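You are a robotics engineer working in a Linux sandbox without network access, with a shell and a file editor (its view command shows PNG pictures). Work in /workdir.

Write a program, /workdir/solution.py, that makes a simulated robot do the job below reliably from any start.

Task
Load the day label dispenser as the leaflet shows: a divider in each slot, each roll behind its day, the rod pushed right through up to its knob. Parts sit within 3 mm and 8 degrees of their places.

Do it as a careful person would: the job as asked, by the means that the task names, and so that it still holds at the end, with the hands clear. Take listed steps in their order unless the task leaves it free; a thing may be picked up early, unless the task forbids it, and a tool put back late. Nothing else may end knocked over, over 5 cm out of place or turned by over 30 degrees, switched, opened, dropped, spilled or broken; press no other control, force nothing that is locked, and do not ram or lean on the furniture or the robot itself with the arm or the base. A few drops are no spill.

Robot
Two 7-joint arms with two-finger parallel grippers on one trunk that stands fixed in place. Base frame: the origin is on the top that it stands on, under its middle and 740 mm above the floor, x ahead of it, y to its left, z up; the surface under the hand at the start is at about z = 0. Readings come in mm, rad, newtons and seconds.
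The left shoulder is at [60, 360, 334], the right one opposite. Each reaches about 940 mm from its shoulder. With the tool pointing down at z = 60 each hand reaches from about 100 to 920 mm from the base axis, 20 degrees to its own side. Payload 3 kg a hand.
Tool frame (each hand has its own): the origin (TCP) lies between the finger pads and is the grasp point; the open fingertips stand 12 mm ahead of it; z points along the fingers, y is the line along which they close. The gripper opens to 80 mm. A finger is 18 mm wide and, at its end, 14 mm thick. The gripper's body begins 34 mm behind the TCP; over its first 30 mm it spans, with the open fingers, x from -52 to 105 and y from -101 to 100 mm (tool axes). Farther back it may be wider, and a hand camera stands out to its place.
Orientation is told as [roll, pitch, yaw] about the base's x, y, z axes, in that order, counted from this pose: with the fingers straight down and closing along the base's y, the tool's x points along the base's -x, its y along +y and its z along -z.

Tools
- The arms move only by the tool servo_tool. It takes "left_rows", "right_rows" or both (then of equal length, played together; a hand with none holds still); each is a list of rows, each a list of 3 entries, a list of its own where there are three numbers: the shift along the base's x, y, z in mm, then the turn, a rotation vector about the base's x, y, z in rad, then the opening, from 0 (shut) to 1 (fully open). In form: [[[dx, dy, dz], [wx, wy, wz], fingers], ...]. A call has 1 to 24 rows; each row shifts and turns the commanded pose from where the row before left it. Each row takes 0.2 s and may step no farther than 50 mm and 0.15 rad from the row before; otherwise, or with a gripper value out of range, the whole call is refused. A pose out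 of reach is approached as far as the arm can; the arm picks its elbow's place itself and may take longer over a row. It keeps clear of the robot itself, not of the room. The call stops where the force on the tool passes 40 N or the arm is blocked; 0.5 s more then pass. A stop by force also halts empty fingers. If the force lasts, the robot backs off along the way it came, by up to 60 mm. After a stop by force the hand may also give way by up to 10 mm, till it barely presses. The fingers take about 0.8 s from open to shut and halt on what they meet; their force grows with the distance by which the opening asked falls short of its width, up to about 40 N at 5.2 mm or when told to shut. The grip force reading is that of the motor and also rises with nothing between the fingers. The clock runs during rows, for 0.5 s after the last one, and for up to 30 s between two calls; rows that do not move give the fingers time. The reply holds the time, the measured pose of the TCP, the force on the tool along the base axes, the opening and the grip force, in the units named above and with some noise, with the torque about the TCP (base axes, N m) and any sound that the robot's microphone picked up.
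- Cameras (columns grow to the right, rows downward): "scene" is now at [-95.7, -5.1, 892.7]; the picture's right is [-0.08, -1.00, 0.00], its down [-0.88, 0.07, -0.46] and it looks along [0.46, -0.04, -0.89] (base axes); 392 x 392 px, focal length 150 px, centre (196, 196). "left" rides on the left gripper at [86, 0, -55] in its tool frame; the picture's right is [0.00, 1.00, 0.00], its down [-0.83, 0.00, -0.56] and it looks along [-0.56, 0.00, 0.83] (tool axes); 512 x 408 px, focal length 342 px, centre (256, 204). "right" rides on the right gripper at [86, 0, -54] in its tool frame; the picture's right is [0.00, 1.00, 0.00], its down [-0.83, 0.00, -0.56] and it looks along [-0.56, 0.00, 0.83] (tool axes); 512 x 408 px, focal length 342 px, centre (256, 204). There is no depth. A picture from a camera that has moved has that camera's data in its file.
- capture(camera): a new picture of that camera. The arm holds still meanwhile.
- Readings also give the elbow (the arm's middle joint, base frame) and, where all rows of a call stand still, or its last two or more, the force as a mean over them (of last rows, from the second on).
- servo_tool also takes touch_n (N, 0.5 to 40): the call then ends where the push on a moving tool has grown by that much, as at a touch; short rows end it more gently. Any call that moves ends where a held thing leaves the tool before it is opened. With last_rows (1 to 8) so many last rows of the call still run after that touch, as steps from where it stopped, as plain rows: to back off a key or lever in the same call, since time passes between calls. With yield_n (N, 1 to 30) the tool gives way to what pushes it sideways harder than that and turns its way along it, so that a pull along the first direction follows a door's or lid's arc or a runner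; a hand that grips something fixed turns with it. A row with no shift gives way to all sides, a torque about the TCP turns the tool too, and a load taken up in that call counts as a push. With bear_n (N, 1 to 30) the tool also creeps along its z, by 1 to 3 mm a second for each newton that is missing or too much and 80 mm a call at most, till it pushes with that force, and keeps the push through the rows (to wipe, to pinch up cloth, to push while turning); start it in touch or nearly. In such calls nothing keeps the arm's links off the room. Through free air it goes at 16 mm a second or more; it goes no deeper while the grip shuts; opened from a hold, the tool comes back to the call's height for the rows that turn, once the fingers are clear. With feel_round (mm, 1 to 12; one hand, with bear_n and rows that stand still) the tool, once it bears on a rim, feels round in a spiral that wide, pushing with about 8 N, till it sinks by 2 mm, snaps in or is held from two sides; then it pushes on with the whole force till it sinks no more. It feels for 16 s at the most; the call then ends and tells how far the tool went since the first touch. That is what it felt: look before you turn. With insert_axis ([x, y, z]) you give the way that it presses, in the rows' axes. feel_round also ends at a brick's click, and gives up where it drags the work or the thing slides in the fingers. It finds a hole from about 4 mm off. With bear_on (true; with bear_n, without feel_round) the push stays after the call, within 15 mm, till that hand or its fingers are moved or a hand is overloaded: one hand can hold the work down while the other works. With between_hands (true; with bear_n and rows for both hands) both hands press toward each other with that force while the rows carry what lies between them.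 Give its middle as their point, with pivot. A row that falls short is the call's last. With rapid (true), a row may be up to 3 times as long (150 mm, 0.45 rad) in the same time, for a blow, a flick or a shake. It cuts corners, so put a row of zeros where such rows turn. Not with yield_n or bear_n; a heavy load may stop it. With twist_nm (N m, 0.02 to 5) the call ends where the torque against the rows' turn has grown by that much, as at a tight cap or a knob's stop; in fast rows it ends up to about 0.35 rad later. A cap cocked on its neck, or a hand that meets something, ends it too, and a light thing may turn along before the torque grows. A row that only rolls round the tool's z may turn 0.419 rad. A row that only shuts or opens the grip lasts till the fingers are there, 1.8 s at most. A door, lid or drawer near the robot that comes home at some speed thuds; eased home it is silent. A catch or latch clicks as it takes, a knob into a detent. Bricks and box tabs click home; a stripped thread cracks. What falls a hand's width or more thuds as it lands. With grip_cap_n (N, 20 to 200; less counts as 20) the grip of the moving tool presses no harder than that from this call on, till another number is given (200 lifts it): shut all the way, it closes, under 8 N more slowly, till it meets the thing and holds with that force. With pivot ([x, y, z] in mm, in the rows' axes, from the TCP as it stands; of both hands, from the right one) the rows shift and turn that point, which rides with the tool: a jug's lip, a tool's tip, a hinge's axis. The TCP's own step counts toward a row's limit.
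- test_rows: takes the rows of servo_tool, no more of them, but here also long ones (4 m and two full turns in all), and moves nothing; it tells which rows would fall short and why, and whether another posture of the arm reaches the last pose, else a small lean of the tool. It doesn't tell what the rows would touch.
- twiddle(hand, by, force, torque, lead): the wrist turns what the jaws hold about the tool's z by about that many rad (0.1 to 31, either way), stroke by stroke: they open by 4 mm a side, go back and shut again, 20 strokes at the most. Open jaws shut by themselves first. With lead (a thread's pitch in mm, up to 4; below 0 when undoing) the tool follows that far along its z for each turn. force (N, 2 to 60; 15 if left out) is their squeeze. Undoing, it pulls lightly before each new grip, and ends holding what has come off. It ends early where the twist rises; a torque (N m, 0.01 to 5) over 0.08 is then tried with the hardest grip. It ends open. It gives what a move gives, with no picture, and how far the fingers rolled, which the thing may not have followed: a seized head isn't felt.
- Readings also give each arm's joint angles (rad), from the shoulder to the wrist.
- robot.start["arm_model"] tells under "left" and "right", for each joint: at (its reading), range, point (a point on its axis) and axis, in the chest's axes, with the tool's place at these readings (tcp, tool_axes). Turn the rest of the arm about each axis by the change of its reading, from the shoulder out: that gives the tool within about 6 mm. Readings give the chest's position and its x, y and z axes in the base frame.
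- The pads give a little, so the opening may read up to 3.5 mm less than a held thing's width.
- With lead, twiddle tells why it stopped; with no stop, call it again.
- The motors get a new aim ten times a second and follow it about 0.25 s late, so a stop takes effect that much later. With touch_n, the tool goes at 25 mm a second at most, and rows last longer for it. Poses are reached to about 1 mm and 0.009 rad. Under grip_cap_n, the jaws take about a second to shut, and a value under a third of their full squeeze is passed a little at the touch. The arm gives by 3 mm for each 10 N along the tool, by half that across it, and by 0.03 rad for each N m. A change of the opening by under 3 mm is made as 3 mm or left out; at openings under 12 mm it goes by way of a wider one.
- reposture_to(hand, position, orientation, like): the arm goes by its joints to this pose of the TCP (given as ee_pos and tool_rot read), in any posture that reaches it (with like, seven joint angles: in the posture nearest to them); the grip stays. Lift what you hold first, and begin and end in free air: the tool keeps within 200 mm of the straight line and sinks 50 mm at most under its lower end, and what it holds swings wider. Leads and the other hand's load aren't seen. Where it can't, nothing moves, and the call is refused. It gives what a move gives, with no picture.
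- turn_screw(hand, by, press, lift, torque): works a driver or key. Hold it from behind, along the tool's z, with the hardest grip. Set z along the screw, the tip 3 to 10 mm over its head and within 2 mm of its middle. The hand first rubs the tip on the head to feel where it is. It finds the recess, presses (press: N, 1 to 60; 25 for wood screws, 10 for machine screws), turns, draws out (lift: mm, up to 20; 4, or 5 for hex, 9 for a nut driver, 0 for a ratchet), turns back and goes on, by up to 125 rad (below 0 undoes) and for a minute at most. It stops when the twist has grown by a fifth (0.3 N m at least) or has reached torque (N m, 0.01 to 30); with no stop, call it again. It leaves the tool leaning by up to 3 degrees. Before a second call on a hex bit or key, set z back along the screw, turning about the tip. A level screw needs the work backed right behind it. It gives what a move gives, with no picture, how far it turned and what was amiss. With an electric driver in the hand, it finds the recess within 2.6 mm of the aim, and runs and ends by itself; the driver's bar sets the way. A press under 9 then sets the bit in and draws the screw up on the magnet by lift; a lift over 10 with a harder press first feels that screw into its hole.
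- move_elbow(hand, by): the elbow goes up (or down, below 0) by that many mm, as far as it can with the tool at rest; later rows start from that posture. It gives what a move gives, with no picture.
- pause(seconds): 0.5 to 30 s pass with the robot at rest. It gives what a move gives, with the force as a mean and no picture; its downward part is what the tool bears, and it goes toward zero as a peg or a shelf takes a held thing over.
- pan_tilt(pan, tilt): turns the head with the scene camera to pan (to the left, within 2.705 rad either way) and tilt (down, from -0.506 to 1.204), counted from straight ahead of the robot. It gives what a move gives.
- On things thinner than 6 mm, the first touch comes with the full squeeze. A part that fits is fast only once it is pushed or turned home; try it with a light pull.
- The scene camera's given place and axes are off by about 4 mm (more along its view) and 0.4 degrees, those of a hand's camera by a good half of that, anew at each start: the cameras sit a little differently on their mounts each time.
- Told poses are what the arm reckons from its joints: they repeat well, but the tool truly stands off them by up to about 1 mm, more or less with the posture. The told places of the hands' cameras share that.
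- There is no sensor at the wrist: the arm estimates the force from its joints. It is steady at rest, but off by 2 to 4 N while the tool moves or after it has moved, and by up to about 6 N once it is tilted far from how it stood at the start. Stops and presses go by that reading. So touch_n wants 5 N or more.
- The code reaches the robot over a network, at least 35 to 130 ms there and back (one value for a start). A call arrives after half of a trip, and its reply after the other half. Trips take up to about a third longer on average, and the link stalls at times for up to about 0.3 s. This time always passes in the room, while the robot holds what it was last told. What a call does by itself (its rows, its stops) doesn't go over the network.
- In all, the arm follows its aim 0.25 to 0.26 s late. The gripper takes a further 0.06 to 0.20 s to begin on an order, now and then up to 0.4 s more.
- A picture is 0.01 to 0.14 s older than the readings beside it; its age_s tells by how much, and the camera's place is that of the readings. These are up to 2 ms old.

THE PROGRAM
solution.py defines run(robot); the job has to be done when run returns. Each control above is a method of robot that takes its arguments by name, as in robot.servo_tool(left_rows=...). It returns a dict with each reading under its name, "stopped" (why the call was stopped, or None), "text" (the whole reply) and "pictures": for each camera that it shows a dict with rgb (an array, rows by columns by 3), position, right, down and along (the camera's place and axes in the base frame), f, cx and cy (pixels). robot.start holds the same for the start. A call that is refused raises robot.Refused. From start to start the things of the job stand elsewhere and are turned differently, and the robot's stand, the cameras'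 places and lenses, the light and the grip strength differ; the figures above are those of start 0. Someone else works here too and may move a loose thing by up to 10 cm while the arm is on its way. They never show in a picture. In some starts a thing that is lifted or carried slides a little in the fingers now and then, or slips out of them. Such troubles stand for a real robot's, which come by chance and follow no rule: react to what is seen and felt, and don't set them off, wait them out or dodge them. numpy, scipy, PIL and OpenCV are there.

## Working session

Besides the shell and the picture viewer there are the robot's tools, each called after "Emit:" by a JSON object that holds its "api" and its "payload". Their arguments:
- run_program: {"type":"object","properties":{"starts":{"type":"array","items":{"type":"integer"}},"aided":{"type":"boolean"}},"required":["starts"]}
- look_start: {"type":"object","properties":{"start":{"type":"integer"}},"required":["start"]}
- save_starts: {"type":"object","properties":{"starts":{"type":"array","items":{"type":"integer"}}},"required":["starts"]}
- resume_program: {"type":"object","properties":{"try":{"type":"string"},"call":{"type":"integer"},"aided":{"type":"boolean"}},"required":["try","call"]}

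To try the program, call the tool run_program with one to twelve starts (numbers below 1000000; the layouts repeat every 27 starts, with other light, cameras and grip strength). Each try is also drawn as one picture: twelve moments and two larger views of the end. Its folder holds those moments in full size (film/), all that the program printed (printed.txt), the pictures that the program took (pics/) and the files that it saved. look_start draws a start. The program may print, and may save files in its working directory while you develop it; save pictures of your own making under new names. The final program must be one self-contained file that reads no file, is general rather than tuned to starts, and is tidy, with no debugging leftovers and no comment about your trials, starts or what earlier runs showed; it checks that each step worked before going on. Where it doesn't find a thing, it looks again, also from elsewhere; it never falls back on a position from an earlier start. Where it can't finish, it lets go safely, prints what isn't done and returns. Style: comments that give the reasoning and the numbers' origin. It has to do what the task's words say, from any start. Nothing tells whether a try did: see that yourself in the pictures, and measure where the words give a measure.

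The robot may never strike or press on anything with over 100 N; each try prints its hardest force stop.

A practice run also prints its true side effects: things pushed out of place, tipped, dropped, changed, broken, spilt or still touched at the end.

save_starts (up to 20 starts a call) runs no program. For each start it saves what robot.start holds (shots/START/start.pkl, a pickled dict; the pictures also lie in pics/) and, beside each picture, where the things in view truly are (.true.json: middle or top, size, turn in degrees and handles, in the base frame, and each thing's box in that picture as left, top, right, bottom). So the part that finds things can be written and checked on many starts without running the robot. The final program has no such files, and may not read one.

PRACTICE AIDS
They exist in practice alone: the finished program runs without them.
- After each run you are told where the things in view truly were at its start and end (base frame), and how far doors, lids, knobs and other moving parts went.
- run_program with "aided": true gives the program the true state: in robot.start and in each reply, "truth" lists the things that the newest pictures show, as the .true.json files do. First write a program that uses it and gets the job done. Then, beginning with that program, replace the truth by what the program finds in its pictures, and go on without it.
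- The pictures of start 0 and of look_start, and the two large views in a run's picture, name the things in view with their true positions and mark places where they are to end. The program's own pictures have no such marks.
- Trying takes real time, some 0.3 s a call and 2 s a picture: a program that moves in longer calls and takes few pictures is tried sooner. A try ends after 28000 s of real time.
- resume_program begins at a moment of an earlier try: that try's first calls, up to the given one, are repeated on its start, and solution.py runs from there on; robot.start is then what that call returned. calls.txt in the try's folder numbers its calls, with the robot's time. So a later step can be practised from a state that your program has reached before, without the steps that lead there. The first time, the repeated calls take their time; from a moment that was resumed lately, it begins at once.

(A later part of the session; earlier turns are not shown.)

```bash
cd /workdir; cat dev/p3_job.py
```

```text
# ---------------------------------------------------------------- the job
CLEAR = 82.0  # a carried part's underside passes 10 over the highest thing on the counter, a seated roll


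class Job:
    def __init__(self, robot):
        readings = dict(robot.start)
        self.left, self.right = (Hand(robot, name, readings) for name in ("left", "right"))
        self.dispenser = None
        self.todo = ([f"divider {k + 1}" for k in range(6)] + [f"{day} roll" for day in DAYS] + ["rod"])

    def other(self, hand):
        return self.left if hand is self.right else self.right

    # ---- getting about and finding the dispenser

    def park(self, hand):
        place = tool((400, 470 * hand.side, 300), 0.45)
        if np.linalg.norm(hand.aim.p - place.p) > 5:
            hand.rise(150)
            hand.go(place)

    def use(self, hand):
        """Makes room for this hand. If its fingers didn't show well at the start, it calibrates its camera now."""
        self.park(self.other(hand))
        if hand.mount is None:
            hand.open(OPEN)
            mounts = (find_mount(view, hand.lens) for view in self.survey(hand, (0, 200 * hand.side)))
            hand.mount = next(filter(None, mounts), None)
        if hand.mount is None:
            raise Trouble(f"the {hand.name} camera could not be calibrated")
        return hand

    def survey(self, hand, ys):
        """Pictures from high up, each of about 330 x 640 of the counter; then again from other places."""
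        hand.rise(150)
        for x, z, aside in ((320, 430, 0), (260, 400, 70), (390, 400, -70)):
            for y in ys:
                yield hand.look_from(hand.eye_at((x, y + aside, z), 0.45))

    def seek_dispenser(self, hand):
        for view in self.survey(hand, (-60, 150 * hand.side, -250)):
            found = find_dispenser(view)
            if found is not None:
                self.dispenser = upright(found.p * (1, 1, 0), found.yaw)
                return
        raise Trouble("the dispenser is nowhere to be seen")

    def sight_dispenser(self, view):
        """Measures the dispenser anew. Its height is left free, which takes up what is wrong in the arm's own pose."""
        pose, share = fit([view], label_shape, self.dispenser, (5, 5, 5, 0, 0, 0.1))
        if share < 0.7:
            pose = find_dispenser(view)
        if pose is not None:
            self.dispenser = pose
        log("dispenser", pose, share)
        return pose is not None

    def hover(self, hand, place):
        """Brings the hand to place(), which hangs on where the dispenser is, and gives a picture from there."""
        for _ in range(4):
            view = hand.look_from(place())
            if not self.sight_dispenser(view):
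                self.seek_dispenser(hand)
            elif np.linalg.norm(place().p - hand.aim.p) < 10:
                return view
        raise Trouble("the dispenser doesn't stay in sight")

    def seat(self, y, z):
        return self.dispenser @ Pose((0, y, z))

    def in_dispenser(self, point):
        return (np.abs(self.dispenser.inverse()(point)[:2] - (-9, 0)) < (58, 135)).all()

    # ---- taking dividers and rolls

    def take_standing(self, hand, guess, find, shape, grip, opening, thickness, foot):
        """Looks closely at a standing part, grips it by its faces at grip (in its frame) and lifts it."""
        hand.opening = opening
        for _ in range(3):
            yaw = (guess.yaw + np.pi / 2) % np.pi - np.pi / 2
            view = hand.look_from(hand.eye_at(guess.p * (1, 1, 0) + Z * 225, LEAN, yaw))
            seen = [(pose, miss) for pose, miss in find(view) if miss < 2.5 and not self.in_dispenser(pose.p)]
            if not seen:
                raise Trouble("the part isn't where it was")
            part, _ = min(seen, key=lambda match: np.linalg.norm(match[0].p - guess.p) + 10 * match[1])
            moved, guess = np.linalg.norm(part.p - guess.p), part
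            if moved < 20:
                break
        part, share = fit([view], shape, part, (3, 3, 0, 0, 0, 0.1), (3, 2, 2))
        part = upright(part.p, (part.yaw + np.pi / 2) % np.pi - np.pi / 2)
        log("take", part, share)
        at = part @ grip
        hand.go(at.shifted(Z * 55), at.shifted(Z * 32), step=30)
        if hand.feel(at) > 3 or not hand.grasp(part, thickness):
            hand.open(opening)
            hand.rise(150)
            raise Trouble("the fingers missed the part")
        hand.go(at.shifted(Z * 20), step=8)  # slowly out of its holder
        hand.go(at.shifted(Z * (CLEAR + foot - part.p[2])), step=30)

    def fetch_divider(self):
        hand = self.use(self.right)
        for view in self.survey(hand, (self.dispenser.p[1] - 260, self.dispenser.p[1])):
            seen = [pose for pose, miss in find_dividers(view) if miss < 1.0 and not self.in_dispenser(pose.p)]
            if seen:
                # The hand leans outward, so the far ones have to go first.
                guess = max(seen, key=lambda pose: pose.p[0] + 0.3 * pose.p[1])
                self.take_standing(hand, guess, find_dividers, divider_shape, DIVIDER_GRIP, 16, 3, DIVIDER_FOOT)
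                return hand
        raise Trouble("no divider is to be seen")

    def fetch_roll(self, day):
        hand = self.use(self.left)
        for view in self.survey(hand, (self.dispenser.p[1] + 290, self.dispenser.p[1])):
            seen = [(miss, pose) for pose, miss in find_rolls(view, day) if miss < 2.5 and not self.in_dispenser(pose.p)]
            if seen:
                guess = min(seen, key=lambda match: match[0])[1]
                self.take_standing(hand, guess, lambda v: find_rolls(v, day), roll_shape(day), ROLL_GRIP, 42, 26, ROLL_RADIUS)
                return hand
        raise Trouble(f"the {DAYS[day]} roll is nowhere to be seen")

    def sight_held(self, hand, view, shape, spread):
        """Measures how the part sits in the fingers, in the same picture as the dispenser."""
        part, share = fit([view], shape, view.tool @ hand.held, spread, (8, 5, 3, 2, 2), rows=np.inf)
        change = (view.tool @ hand.held).inverse() @ part
        log("held", change, share)
        if share > 0.5:
            hand.held = view.tool.inverse() @ part

    # ---- dividers

    def place_divider(self, k):
        hand, y = self.fetch_divider(), (2.5 - k) * PITCH
        depth = SLOT_RIM + DIVIDER_FOOT - DIVIDER_SEAT

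        def at(lift, back=0.0, aside=0.0, tip=0.0):
            """The tool pose with the divider's lower front corner this far from its seat, tipped about that corner."""
            corner = np.array([-DIVIDER_HALF, 0, -DIVIDER_FOOT])
            seat = self.seat(y, DIVIDER_SEAT) @ Pose(corner + (back, aside, lift), turn(-Y * tip)) @ Pose(-corner)
            return hand.holding_at(seat)

        def aim_again(view):
            self.sight_held(hand, view, divider_shape, (2, 2, 0, 0, 0, 0.02))

        aim_again(self.hover(hand, lambda: at(CLEAR - 5)))
        for attempt, aside in enumerate((0, 0, 0.9, -0.9, 0, 1.8, -1.8)):
            hand.go(at(depth + 15), step=20)
            if attempt:
                aim_again(self.hover(hand, lambda: at(depth + 15)))
                # Corner first: it finds the slot with room to spare, and the slot's end then lines the divider up.
                hand.go(at(depth + 9, 2.5, aside, 0.14))
                if hand.feel(at(depth - 6, 2.5, aside, 0.14)) > 3:
                    continue
                hand.play((at(depth - 6, -1.2, aside, 0.14), at(depth - 6, -1.2, aside, 0.07), at(depth - 6, -1.2, aside)), 2.0)
            left = hand.feel(at(-1.5, -0.3 * bool(attempt), aside), slack=3)
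            log("divider in", k, attempt, left)
            if left < depth - 6:  # more than it can slide in the fingers would be left on the rim
                break
        else:
            raise Trouble("the divider doesn't go into its slot")
        hand.open(16)
        hand.go(hand.aim.shifted(Z * 30), step=15)
        self.check_divider(hand, k)

    def check_divider(self, hand, k):
        """Looks at the divider's face from the side that is still empty, and presses it down if it stands proud."""
        y = (2.5 - k) * PITCH
        for _ in range(3):
            view = self.hover(hand, lambda: hand.eye_at(self.dispenser((-10, y - 70 if k < 4 else y + 70, 215)), LEAN, self.dispenser.yaw))
            seat = self.seat(y, DIVIDER_SEAT)
            part, share = fit([view], seated_divider_shape, seat, (2, 0, 5, 0, 0, 0), (8, 5, 3, 2))
            log("divider seat", k, seat.inverse() @ part, share)
            return

    # ---- rolls

    def place_roll(self, day):
        hand, y = self.fetch_roll(day), (3 - day) * PITCH

        def at(lift):
            return hand.holding_at(self.seat(y, ROLL_SEAT + lift))

        def aim_again(view):
            self.sight_held(hand, view, roll_shape(day), (2, 2, 5, 0, 0, 0))

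        aim_again(self.hover(hand, lambda: at(CLEAR + ROLL_RADIUS - ROLL_SEAT)))
        hand.go(at(58))
        # The fingers are wider than the bay's gaps, so they stop just over the dividers and the roll drops the rest.
        low = at(0)
        low = low.shifted(Z * (ROLL_RELEASE + self.dispenser.p[2] - low.p[2]))
        left = hand.feel(low)
        log("roll in", day, left)
        if left > 15:
            raise Trouble("the roll doesn't go into its bay")
        hand.open(34)
        hand.go(hand.aim.shifted(Z * 20), step=15)
        view = self.hover(hand, lambda: hand.eye_at(self.dispenser((-5, y, 215)), LEAN, self.dispenser.yaw))
        seat = self.seat(y, ROLL_SEAT)
        part, share = fit([view], roll_shape(day), seat, (3, 3, 0, 0, 0, 0.1), (5, 3, 2))
        log("roll seat", day, seat.inverse() @ part, share)

    # ---- the rod

    def locate_rod(self, hand):
        yaws = np.radians(np.arange(0, 360, 0.5))
        for view in self.survey(hand, (self.dispenser.p[1] - 330, self.dispenser.p[1])):
            knobs = [view.at_height(pixel, 18) for pixel in find_knobs(view)]
            guesses = [rod_from_knob([view], knob, yaws, 0.0) for knob in knobs if not self.in_dispenser(knob)]
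            if not guesses:
                continue
            rod, score = max(guesses, key=lambda guess: guess[1])
            log("rod guess", rod, score)
            # Two pictures from either side give its height and slope; it lies across the picture's width in them.
            yaw = (rod.yaw + np.pi / 2) % np.pi - np.pi / 2
            centre = rod((0, -(SHAFT + KNOB) / 2, 0)) * (1, 1, 0)
            views = [hand.look_from(hand.eye_at(centre + side * rod.R[:, 0] + Z * 420, 0.45)) for side in (-70, 70)]
            pixels = [min(find_knobs(v), default=None, key=lambda p: np.linalg.norm(p - v.project(rod((0, -SHAFT, 0))))) for v in views]
            if any(pixel is None for pixel in pixels):
                continue
            knob = meeting_point(views, pixels)
            rod, score = rod_from_knob(views, knob, rod.yaw + np.radians(np.arange(-12, 12, 0.3)), np.radians(np.arange(-16, 16, 0.6)))
            rod, share = fit(views, rod_shape, rod, (3, 3, 3, 0.02, 0, 0.02), (3, 2, 2))
            log("rod", rod, score, share)
            if share > 0.5:
                return rod_pose(rod((0, -SHAFT, 0)), rod.p)
        raise Trouble("the rod is nowhere to be seen")

    def rod_line(self, inside, roll):
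        """The rod's pose with its tip this far inside the Sunday wall, rolled about itself."""
        return self.dispenser @ Pose((0, inside - WALL, HOLE), turn(Y * roll))

    def plan_rod(self, hand, rod):
        """A grip on the rod, a way to the dispenser and a roll of the wrist there that the arm can do."""
        point = rod((0, -ROD_GRIP, 0))
        above = max(0.0, TRAY + 13.5 - point[2])  # the fingertips reach 12 past the grasp point
        outward = unit((point - hand.shoulder) * (1, 1, 0))
        for lean in (0.0, 0.06, 0.12, 0.2):
            for sense in (1, -1):  # the camera toward the knob or toward the tip
                yaw = (rod.yaw + sense * np.pi / 2 + 2.0) % (2 * np.pi) - 2.0  # within the right wrist's range
                grip = Pose(point + Z * above, turn(np.cross(Z, outward) * lean) @ tool(point, yaw=yaw).R)
                approach = [tool(point * (1, 1, 0) + outward * 60 + Z * 170, 0.0, yaw / 2),
                            grip.shifted(outward * 45 + Z * 100), grip.shifted(Z * 25), grip]
                if not hand.reaches(*approach):
                    continue
                held = grip.inverse() @ rod
                for roll in (0.0, 0.2, 0.35, 0.45, 0.55, 0.62):
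                    ready = self.rod_line(-ROD_GAP, roll) @ held.inverse()
                    place = np.array([max(ready.p[0], 365), ready.p[1] - 20, 115])
                    swing = self.dispenser.yaw + sense * np.pi / 2 - yaw
                    carry = [grip.shifted(Z * 25), grip.shifted(outward * 45 + Z * 95)]
                    carry += [Pose(place, turn(Z * swing * t) @ grip.R) for t in (0, 0.33, 0.67, 1)]
                    carry += [Pose(place - Z * 45, ready.R), ready]
                    if hand.reaches(*approach, *carry, self.rod_line(ROD_GRIP - 20, roll) @ held.inverse()):
                        log("rod plan", lean, sense, roll, yaw)
                        return approach, carry, roll
        raise Trouble("the rod lies out of reach")

    def sight_rod(self, hand):
        """Measures the held rod against the dispenser with the other hand's camera, from above and from the front."""
        eye, views = self.other(hand), []
        for pitch in (LEAN, -0.1):
            views.append(self.hover(eye, lambda: eye.eye_on(self.dispenser((-15, -90, 40)), 250, pitch, self.dispenser.yaw, -0.3)))
            views[-1].dispenser = self.dispenser
        for view in views:
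            view.camera = self.dispenser @ view.dispenser.inverse() @ view.camera
        rod = hand.pose @ hand.held
        rod = rod_pose(rod((0, -SHAFT, 0)), rod.p)
        # It may have slid or tipped between the pads, but not across them.
        slide = unit(np.cross(rod.R[:, 1], hand.pose.R[:, 1]))
        near, far = (a.ravel()[:, None] for a in np.meshgrid(np.arange(-12, 12.1, 1), np.arange(-40, 40.1, 1)))
        starts, ends = rod((0, -ROD_GRIP, 0)) + near * slide, rod.p + far * slide
        best, score = best_shaft(views, starts, ends)
        along = unit(ends[best] - starts[best])
        guess = rod_pose(starts[best] - along * (SHAFT - ROD_GRIP), starts[best] + along * ROD_GRIP)
        seen, share = fit(views, rod_shape, guess, (3, 1, 3, 0.02, 0, 0.02), (3, 2, 2))
        log("held rod", rod.inverse() @ guess, rod.inverse() @ seen, score, share)
        correction = seen @ rod.inverse()
        hand.held = hand.pose.inverse() @ correction @ hand.pose @ hand.held

    def place_rod(self):
        hand = self.use(self.right)
        self.hover(hand, lambda: hand.eye_at(self.dispenser((-10, -60, 260)), LEAN, self.dispenser.yaw))
        rod = self.locate_rod(hand)
        approach, carry, roll = self.plan_rod(hand, rod)
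        hand.opening = 26
        hand.go(*approach[:-1], step=35)
        if hand.feel(approach[-1]) > 4 or not hand.grasp(rod, 2 * SHAFT_RADIUS):
            hand.open(26)
            hand.go(*carry[:2])
            raise Trouble("the fingers missed the rod")
        hand.go(carry[0], step=10)
        hand.go(*carry[1:], step=30)

        def at(inside):
            return hand.holding_at(self.rod_line(inside, roll))

        self.sight_rod(hand)
        hand.go(at(-ROD_GAP), rest=1)
        self.sight_rod(hand)
        hand.go(at(-8), step=10)
        left = hand.feel(at(ROD_GRIP - 20), 8)
        log("rod in", left)
        if left > 5:
            raise Trouble("the rod doesn't go in")
        hand.open(22)
        R = hand.aim.R
        back = -R[:, 2] * 35

        def behind(y):
            return Pose(self.dispenser((0, y, HOLE)) - R[:, 2] * 3, R)

        start = behind(-WALL - (SHAFT + KNOB - ROD_GRIP + 20) - 22)
        hand.go(hand.aim.shifted(back), step=20)
        hand.opening = 0
        hand.go(start.shifted(back), start, step=25)
        left = hand.feel(behind(-WALL - KNOB - 9 + 1.5), 8)
        log("rod pushed", left)
        hand.go(hand.aim.shifted(-self.dispenser.R[:, 1] * 10), hand.aim.shifted(back * 2))

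    def attempt(self, name, step, *arguments):
        if name in SKIP:
            return
        for _ in range(4):
            try:
                step(*arguments)
                self.todo.remove(name)
                return
            except Trouble as trouble:
                print(f"{name}: {trouble}")
                if not isinstance(trouble, Slipped):
                    raise
        raise Trouble("no tries are left")

    def do(self):
        for hand in (self.left, self.right):
            hand.rise(350)  # over the leaflet, beside which they start
        self.seek_dispenser(self.use(self.right))
        for k in range(6):
            self.attempt(f"divider {k + 1}", self.place_divider, k)
        for day in range(7):
            self.attempt(f"{DAYS[day]} roll", self.place_roll, day)
        self.attempt("rod", self.place_rod)
        self.park(self.left)
        self.park(self.right)


DIVIDER_GRIP = tool((0, 0, 12), LEAN)                   # between the hole and the top
ROLL_GRIP = tool((0, 0, 0), 0.5) @ Pose((0, 0, -24))    # on the wall between core and rim
ROLL_RELEASE = 81.0
ROD_GRIP = 172.0
ROD_GAP = 18.0
SEATED = prism(np.r_[ring(23.0)[:17], [(s * DIVIDER_HALF, -15) for s in (-1, 1)]], -1.5, 1.5)


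def seated_divider_shape(eye):
    return [(SEATED, LIGHTER)]


def run(robot):
    job = Job(robot)
    try:
        job.do()
    except Trouble as trouble:
        print("Not done:", trouble, job.todo)
```

```bash
cd /workdir; cat dev/p9_debug.py dev/dbg.py dev/fell.py dev/e_drop.py dev/show.py
```

```text
# ======== development only
import pickle, time, traceback
np.set_printoptions(suppress=True, linewidth=200, precision=2)
DBG = {'truth': None, 'n': 0, 'file': open('log.txt', 'w'), 't': 0}
def fmt(a):
    if isinstance(a, Pose): return '<%s %s>' % (np.round(a.p, 2), np.round(np.degrees(Rotation.from_matrix(a.R).as_rotvec()), 2))
    if isinstance(a, (float, np.floating)): return '%.2f' % a
    if isinstance(a, np.ndarray): return np.array2string(a, precision=4)
    return str(a)
def log(*a):
    DBG['file'].write('[%d %.0fs] ' % (DBG['n'], DBG['t']) + ' '.join(fmt(x) for x in a) + '\n'); DBG['file'].flush()
_look = Hand.look
def look(self):
    v = _look(self)
    e = v.tool.p - self.aim.p; w = spin_between(self.aim, v.tool)
    if np.linalg.norm(e) > OFF or np.linalg.norm(w) > OFF / 100: log('   off', self.name, np.round(e, 1), np.round(w, 3))
    pickle.dump({'told': (v.told.p, v.told.R), 'mount': ((self.mount or Pose()).p, (self.mount or Pose()).R), 'hand': self.name, 'pic': DBG['pic'], 'truth': DBG['truth'],
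                 'tool': (v.tool.p, v.tool.R), 'held': None if self.held is None else (self.held.p, self.held.R)}, open('v%03d.pkl' % DBG['n'], 'wb'))
    return v
Hand.look = look
class Spy:
    def __init__(s, robot):
        s.r = robot; s.start = dict(robot.start); s.Refused = robot.Refused
        s.start['pictures'] = dict(s.start.get('pictures') or {})
        for h in ('left', 'right'):
            if h not in s.start['pictures']: s.start['pictures'][h] = s.capture(camera=h)['pictures'][h]
        if 'left_ee_pos' not in s.start: s.start.update(s.pause(seconds=0.5))
    def __getattr__(s, name):
        def call(**kw):
            r = getattr(s.r, name)(**kw); DBG['n'] += 1
            if 'truth' in r: DBG['truth'] = r['truth']
            DBG['t'] = r.get('time_s', DBG['t'])
            if name == 'capture': DBG['pic'] = r['pictures'][kw['camera']]
            elif name == 'test_rows':
                if 'every row is in reach' not in r['text']: log('   test', r['text'][:150].replace('\n', ' '))
            else:
                extra = [l[:90] for l in r['text'].split('\n') if not l.startswith(('left', 'right', 'chest', 'head', 'time'))]
                h = 'left' if 'left_rows' in kw or kw.get('hand') == 'left' else 'right'
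                if extra: log('   !', extra, r[h + '_force'], r[h + '_ee_pos'])
            return r
        return call
SKIP = (); OFF = 0.0
def report():
    T = DBG['truth'] or []
    D = [t for t in T if t['name'] == 'day label dispenser']
    if not D: return
    P = upright(np.array(D[0]['centre']) * (1, 1, 0), np.radians(D[0]['yaw'] + 90)) @ Pose((8.9, 0, 0))
    for t in T:
        if 'tray' not in t['name'] and 'leaflet' not in t['name']: log('  TRUE', t['name'], P.inverse()(t['centre']), t['yaw'] - D[0]['yaw'], t['tilt'])
_run = run
def run(robot):
    try: _run(Spy(robot))
    except Exception: log(traceback.format_exc()); raise
    finally: report()
# ---- practice only: let go of a carried part at a random moment
DROP = {'p': 0.0, 'span': (0.3, 8.5), 'at': None, 'rng': None, 'kinds': 'drx', 'max': 99, 'n': 0}
_grasp = Hand.grasp
def grasp(self, *a, **k):
    ok = _grasp(self, *a, **k); DROP['at'] = None
    kind = 'd' if self.width < 5 else 'x' if self.width < 12 else 'r' if self.width < 30 else 'o'
    if DROP['rng'] is None: DROP['rng'] = np.random.default_rng(int(abs(self.mount.p[0]) * 1e5) + DROP.get('seed', 0))
    if ok and kind in DROP['kinds'] and DROP['n'] < DROP['max'] and DROP['rng'].random() < DROP['p']:
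        DROP['at'] = DBG['t'] + DROP['rng'].uniform(*DROP['span']); DROP['hand'] = self
    return ok
Hand.grasp = grasp
def servo_tool(s, **kw):
    call = Spy.__getattr__(s, 'servo_tool'); h = DROP.get('hand')
    if DROP['at'] is not None and h.held is not None and h.name + '_rows' in kw:
        rows = kw[h.name + '_rows']; k = max(0, int((DROP['at'] - DBG['t']) / 0.2))
        if k < len(rows):
            DROP['at'] = None; DROP['n'] += 1
            rows = [list(r) for r in rows[:k + 2]]
            for r in rows[k:]: r[2] = (h.width + 12) / 80
            r = call(**{**kw, h.name + '_rows': rows + [[[0, 0, 0], [0, 0, 0], rows[-1][2]]] * 2}); log('INJECTED DROP at', np.array(r[h.name + '_ee_pos']))
            return call(**{h.name + '_rows': [[[0, 0, 0], [0, 0, 0], 0]]})
    return call(**kw)
Spy.servo_tool = servo_tool
import numpy as np, cv2
from PIL import Image
def overlay(view,items,S=3,crop=None,raw=None):
    im=cv2.resize(np.clip(view.rgb,0,255).astype(np.uint8) if raw is None else raw,None,fx=S,fy=S,interpolation=cv2.INTER_CUBIC)
    allp=[]
    for shape,pose,rows in items:
        P,uv,n,w=view.outline(shape,pose,rows)
        if not len(P): continue
        off,h=view.steps(uv,n,w,2); allp.append(uv)
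        for p,o,hh,nn in zip(uv,off,h,n):
            c=(0,255,0) if hh>4 and abs(o)<1 else (255,0,255) if hh>4 else (0,255,255)
            cv2.circle(im,tuple(np.round(((p+.5)*S-.5)*16).astype(int)),16,c,-1,cv2.LINE_AA,4)
    if crop and allp:
        a=np.concatenate(allp); c=(a.min(0)+a.max(0))/2*S; w,h=crop
        im=cv2.getRectSubPix(im,(w,h),(float(round(c[0]))+.5,float(round(c[1]))+.5))
    return im[::-1,::-1]
def sheet(ims,cols,out='/tmp/a.png'):
    h=max(i.shape[0] for i in ims);w=max(i.shape[1] for i in ims)
    W=np.zeros((h*((len(ims)+cols-1)//cols),w*cols,3),np.uint8)
    for k,i in enumerate(ims): W[k//cols*h:k//cols*h+i.shape[0],k%cols*w:k%cols*w+i.shape[1]]=i
    Image.fromarray(W).save(out)
import pickle
def loadv(f,mod,mount=None):
    d=pickle.load(open(f,'rb')); v=mod.View(d['pic'],mod.Pose(*d['mount']) if mount is None else mount); v.tool=mod.Pose(*d['tool']); v.d=d
    v.held=None if d['held'] is None else mod.Pose(*d['held'])
    return v
import sys,re,glob,pickle,numpy as np,cv2
import p1_vision as V
from dbg import sheet,loadv
ims=[]
for r in sys.argv[1:]:
    seen=set()
    for l in open(r+'/log.txt'):
        if 'FELL' in l:
            n=int(l[1:].split()[0]); v=loadv(r+'/v%03d.pkl'%n,V); name=l.split()[3].lower(); key='roll divider' if name=='divider' else name
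            for t in v.d['truth']:
                c=tuple(t['centre'])
                if t['name'].startswith(key) and c not in seen and (name!='divider' or c[2] not in (36,37) or t['tilt']) and (c[2]!=45 or name=='divider'):
                    seen.add(c); print(len(ims),r[-7:],n,t['name'],c,t['yaw'],t['tilt'],t['foot_top_z'])
                    p=v.project(np.array(c)); ims.append(cv2.resize(cv2.getRectSubPix(v.d['pic']['rgb'],(150,150),tuple(p))[::-1,::-1],None,fx=2,fy=2,interpolation=cv2.INTER_CUBIC))
sheet(ims,5)
OFF = 9
DROP.update(p=0.85, span=(1.2, 5.2))
def attempt(self, name, step, *a):
    DROP['kinds'] = 'd' if self.right.mount.p[0] > 0.3 else 'r'
    if name == 'rod' or DROP['kinds'] == 'd' and 'roll' in name: return
    try: step(*a)
    except Slipped:
        hand = DROP['hand']; hand.rise(200)
        key = 'roll divider' if 'divider' in name else name.split()[0].lower()
        v = hand.look_from(hand.eye_at((300, hand.aim.p[1], 430), 0.45))
        c = [t for t in DBG['truth'] if t['name'].startswith(key) and tuple(t['centre']) not in SEEN and (key != 'roll divider' or t['centre'][2] not in (36, 37) or t['tilt'])]
        for t in c:
            SEEN.add(tuple(t['centre']))
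            log('FELL', name, t['centre'], 'D', self.dispenser.inverse()(t['centre']).round(), t['yaw'], t['tilt'], t['foot_top_z'])
            for s in (-45, 45):
                try: hand.look_from(hand.eye_at((max(t['centre'][0], 215), t['centre'][1] + s, 235)))
                except Trouble: pass
        if not c: log('FELL', name, 'home or unseen')
    except Trouble as t:
        log('TROUBLE', name, t)
        for hand in (self.left, self.right):
            if hand.held is not None: hand.open(hand.width + 12)
            hand.rise(200)
SEEN = set()
Job.attempt = attempt
import sys,pickle,numpy as np
from dbg import sheet
ims=[]
for f in sys.argv[2:]:
    d=pickle.load(open(f,'rb')); ims.append(d['pic']['rgb'][::-1,::-1])
sheet(ims,int(sys.argv[1]))
```

```bash
cd /workdir/dev; ls ../runs; for r in ../runs/016_*; do echo $r; grep -E "FELL|TROUBLE" $r/log.txt; done; python fell.py ../runs/016_start1 ../runs/016_start2 ../runs/016_start4 >/dev/null; cp /tmp/a.png /tmp/d.png; python fell.py ../runs/016_start5 ../runs/016_start0 ../runs/016_start8 >/dev/null; cp /tmp/a.png /tmp/r.png
```

```text
002_start1
004_start0
005_start26
006_start26
007_start26
008_start1
008_start10
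008_start2
008_start3
008_start4
008_start7
009_start0
010_start0
011_start1
012_start1
012_start6
013_start6
014_start18
014_start6
014_start9
015_start12
015_start2
015_start3
015_start7
016_start0
016_start1
016_start2
016_start4
016_start5
016_start8
../runs/016_start0
[137 184s] FELL Monday roll [349.0, 200.0, 31.0] D [-23. 282.  31.] -89.00 0 [4.0, 58.0]
[159 209s] FELL Tuesday roll [383.0, -14.0, 45.0] D [ 1. 66. 46.] -88.00 0 [18.0, 72.0]
[178 235s] FELL Wednesday roll [383.0, -47.0, 45.0] D [ 0. 33. 46.] -90.00 4 [16.0, 74.0]
[200 260s] FELL Thursday roll [385.0, -80.0, 45.0] D [ 2. -1. 46.] -91.00 2 [17.0, 73.0]
[218 281s] FELL Friday roll [226.0, 245.0, 31.0] D [-147.  329.   32.] -89.00 0 [4.0, 58.0]
[236 301s] FELL Saturday roll [349.0, 263.0, 31.0] D [-24. 343.  32.] -89.00 0 [4.0, 58.0]
[254 322s] FELL Sunday roll [226.0, 129.0, 31.0] D [-151.  213.   32.] -90.00 0 [4.0, 58.0]
../runs/016_start1
[19 24s] FELL divider 1 [400.0, -219.0, 2.0] D [  82. -123.    2.] 9.00 90 [0.0, 3.0]
[38 45s] FELL divider 2 [350.0, -288.0, 18.0] D [  44. -199.   18.] -89.00 90 [16.0, 19.0]
[57 66s] FELL divider 3 [350.0, -105.0, 28.0] D [ 15. -19.  28.] 171.00 102 [13.0, 42.0]
[113 118s] TROUBLE divider 4 the divider doesn't go into its slot
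[129 139s] FELL divider 5 [331.0, -101.0, 55.0] D [ -7. -18.  55.] -102.00 20 [14.0, 97.0]
[133 142s] FELL divider 5 [239.0, -306.0, 18.0] D [ -64. -235.   18.] -83.00 90 [16.0, 19.0]
[137 146s] FELL divider 5 [356.0, -110.0, 29.0] D [ 19. -23.  29.] 171.00 102 [12.0, 46.0]
[158 169s] FELL divider 6 home or unseen
../runs/016_start2
[36 46s] FELL divider 2 home or unseen
[50 63s] FELL divider 3 [313.0, -78.0, 32.0] D [-0. 21. 32.] 96.00 90 [30.0, 33.0]
[131 152s] TROUBLE divider 5 the divider doesn't go into its slot
[147 173s] FELL divider 6 [313.0, -149.0, 47.0] D [  5. -50.  48.] -95.00 26 [4.0, 91.0]
[151 176s] FELL divider 6 [244.0, -264.0, 15.0] D [ -55. -170.   16.] 90.00 97 [9.0, 20.0]
../runs/016_start4
[19 25s] FELL divider 1 [171.0, -114.0, 2.0] D [-178.  -26.    2.] 17.00 90 [0.0, 3.0]
[37 46s] FELL divider 2 [361.0, -344.0, 36.0] D [  30. -239.   36.] -90.00 4 [4.0, 68.0]
[95 114s] FELL divider 5 home or unseen
[109 133s] FELL divider 6 [264.0, -309.0, 15.0] D [ -68. -213.   16.] 0.00 92 [2.0, 29.0]
../runs/016_start5
[138 170s] FELL Monday roll [336.0, 19.0, 45.0] D [ -1. 100.  45.] -94.00 18 [11.0, 78.0]
[160 193s] FELL Tuesday roll [336.0, -15.0, 45.0] D [ 2. 65. 45.] -94.00 0 [18.0, 72.0]
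[179 214s] FELL Wednesday roll [231.0, 289.0, 31.0] D [-122.  363.   31.] -87.00 27 [-5.0, 67.0]
[201 237s] FELL Thursday roll [329.0, -79.0, 45.0] D [-2.  1. 45.] -92.00 0 [18.0, 71.0]
[215 250s] TROUBLE Friday roll the fingers missed the part
[230 268s] FELL Saturday roll [343.0, 64.0, 36.0] D [  4. 145.  36.] -92.00 22 [6.0, 66.0]
[249 289s] FELL Sunday roll [218.0, -175.0, 13.0] D [-107. -101.   13.] 128.00 90 [0.0, 26.0]
../runs/016_start8
[137 170s] FELL Monday roll [213.0, 46.0, 13.0] D [-131.  105.   13.] -59.00 90 [0.0, 26.0]
[156 191s] FELL Tuesday roll [232.0, 168.0, 31.0] D [-145.  227.   31.] -99.00 21 [-3.0, 66.0]
[191 230s] FELL Thursday roll [357.0, 134.0, 31.0] D [-18. 227.  32.] -86.00 29 [-5.0, 67.0]
[230 274s] FELL Saturday roll [297.0, -155.0, 45.0] D [ -0. -68.  46.] -105.00 0 [18.0, 72.0]
[239 283s] TROUBLE Sunday roll the part isn't where it was
```

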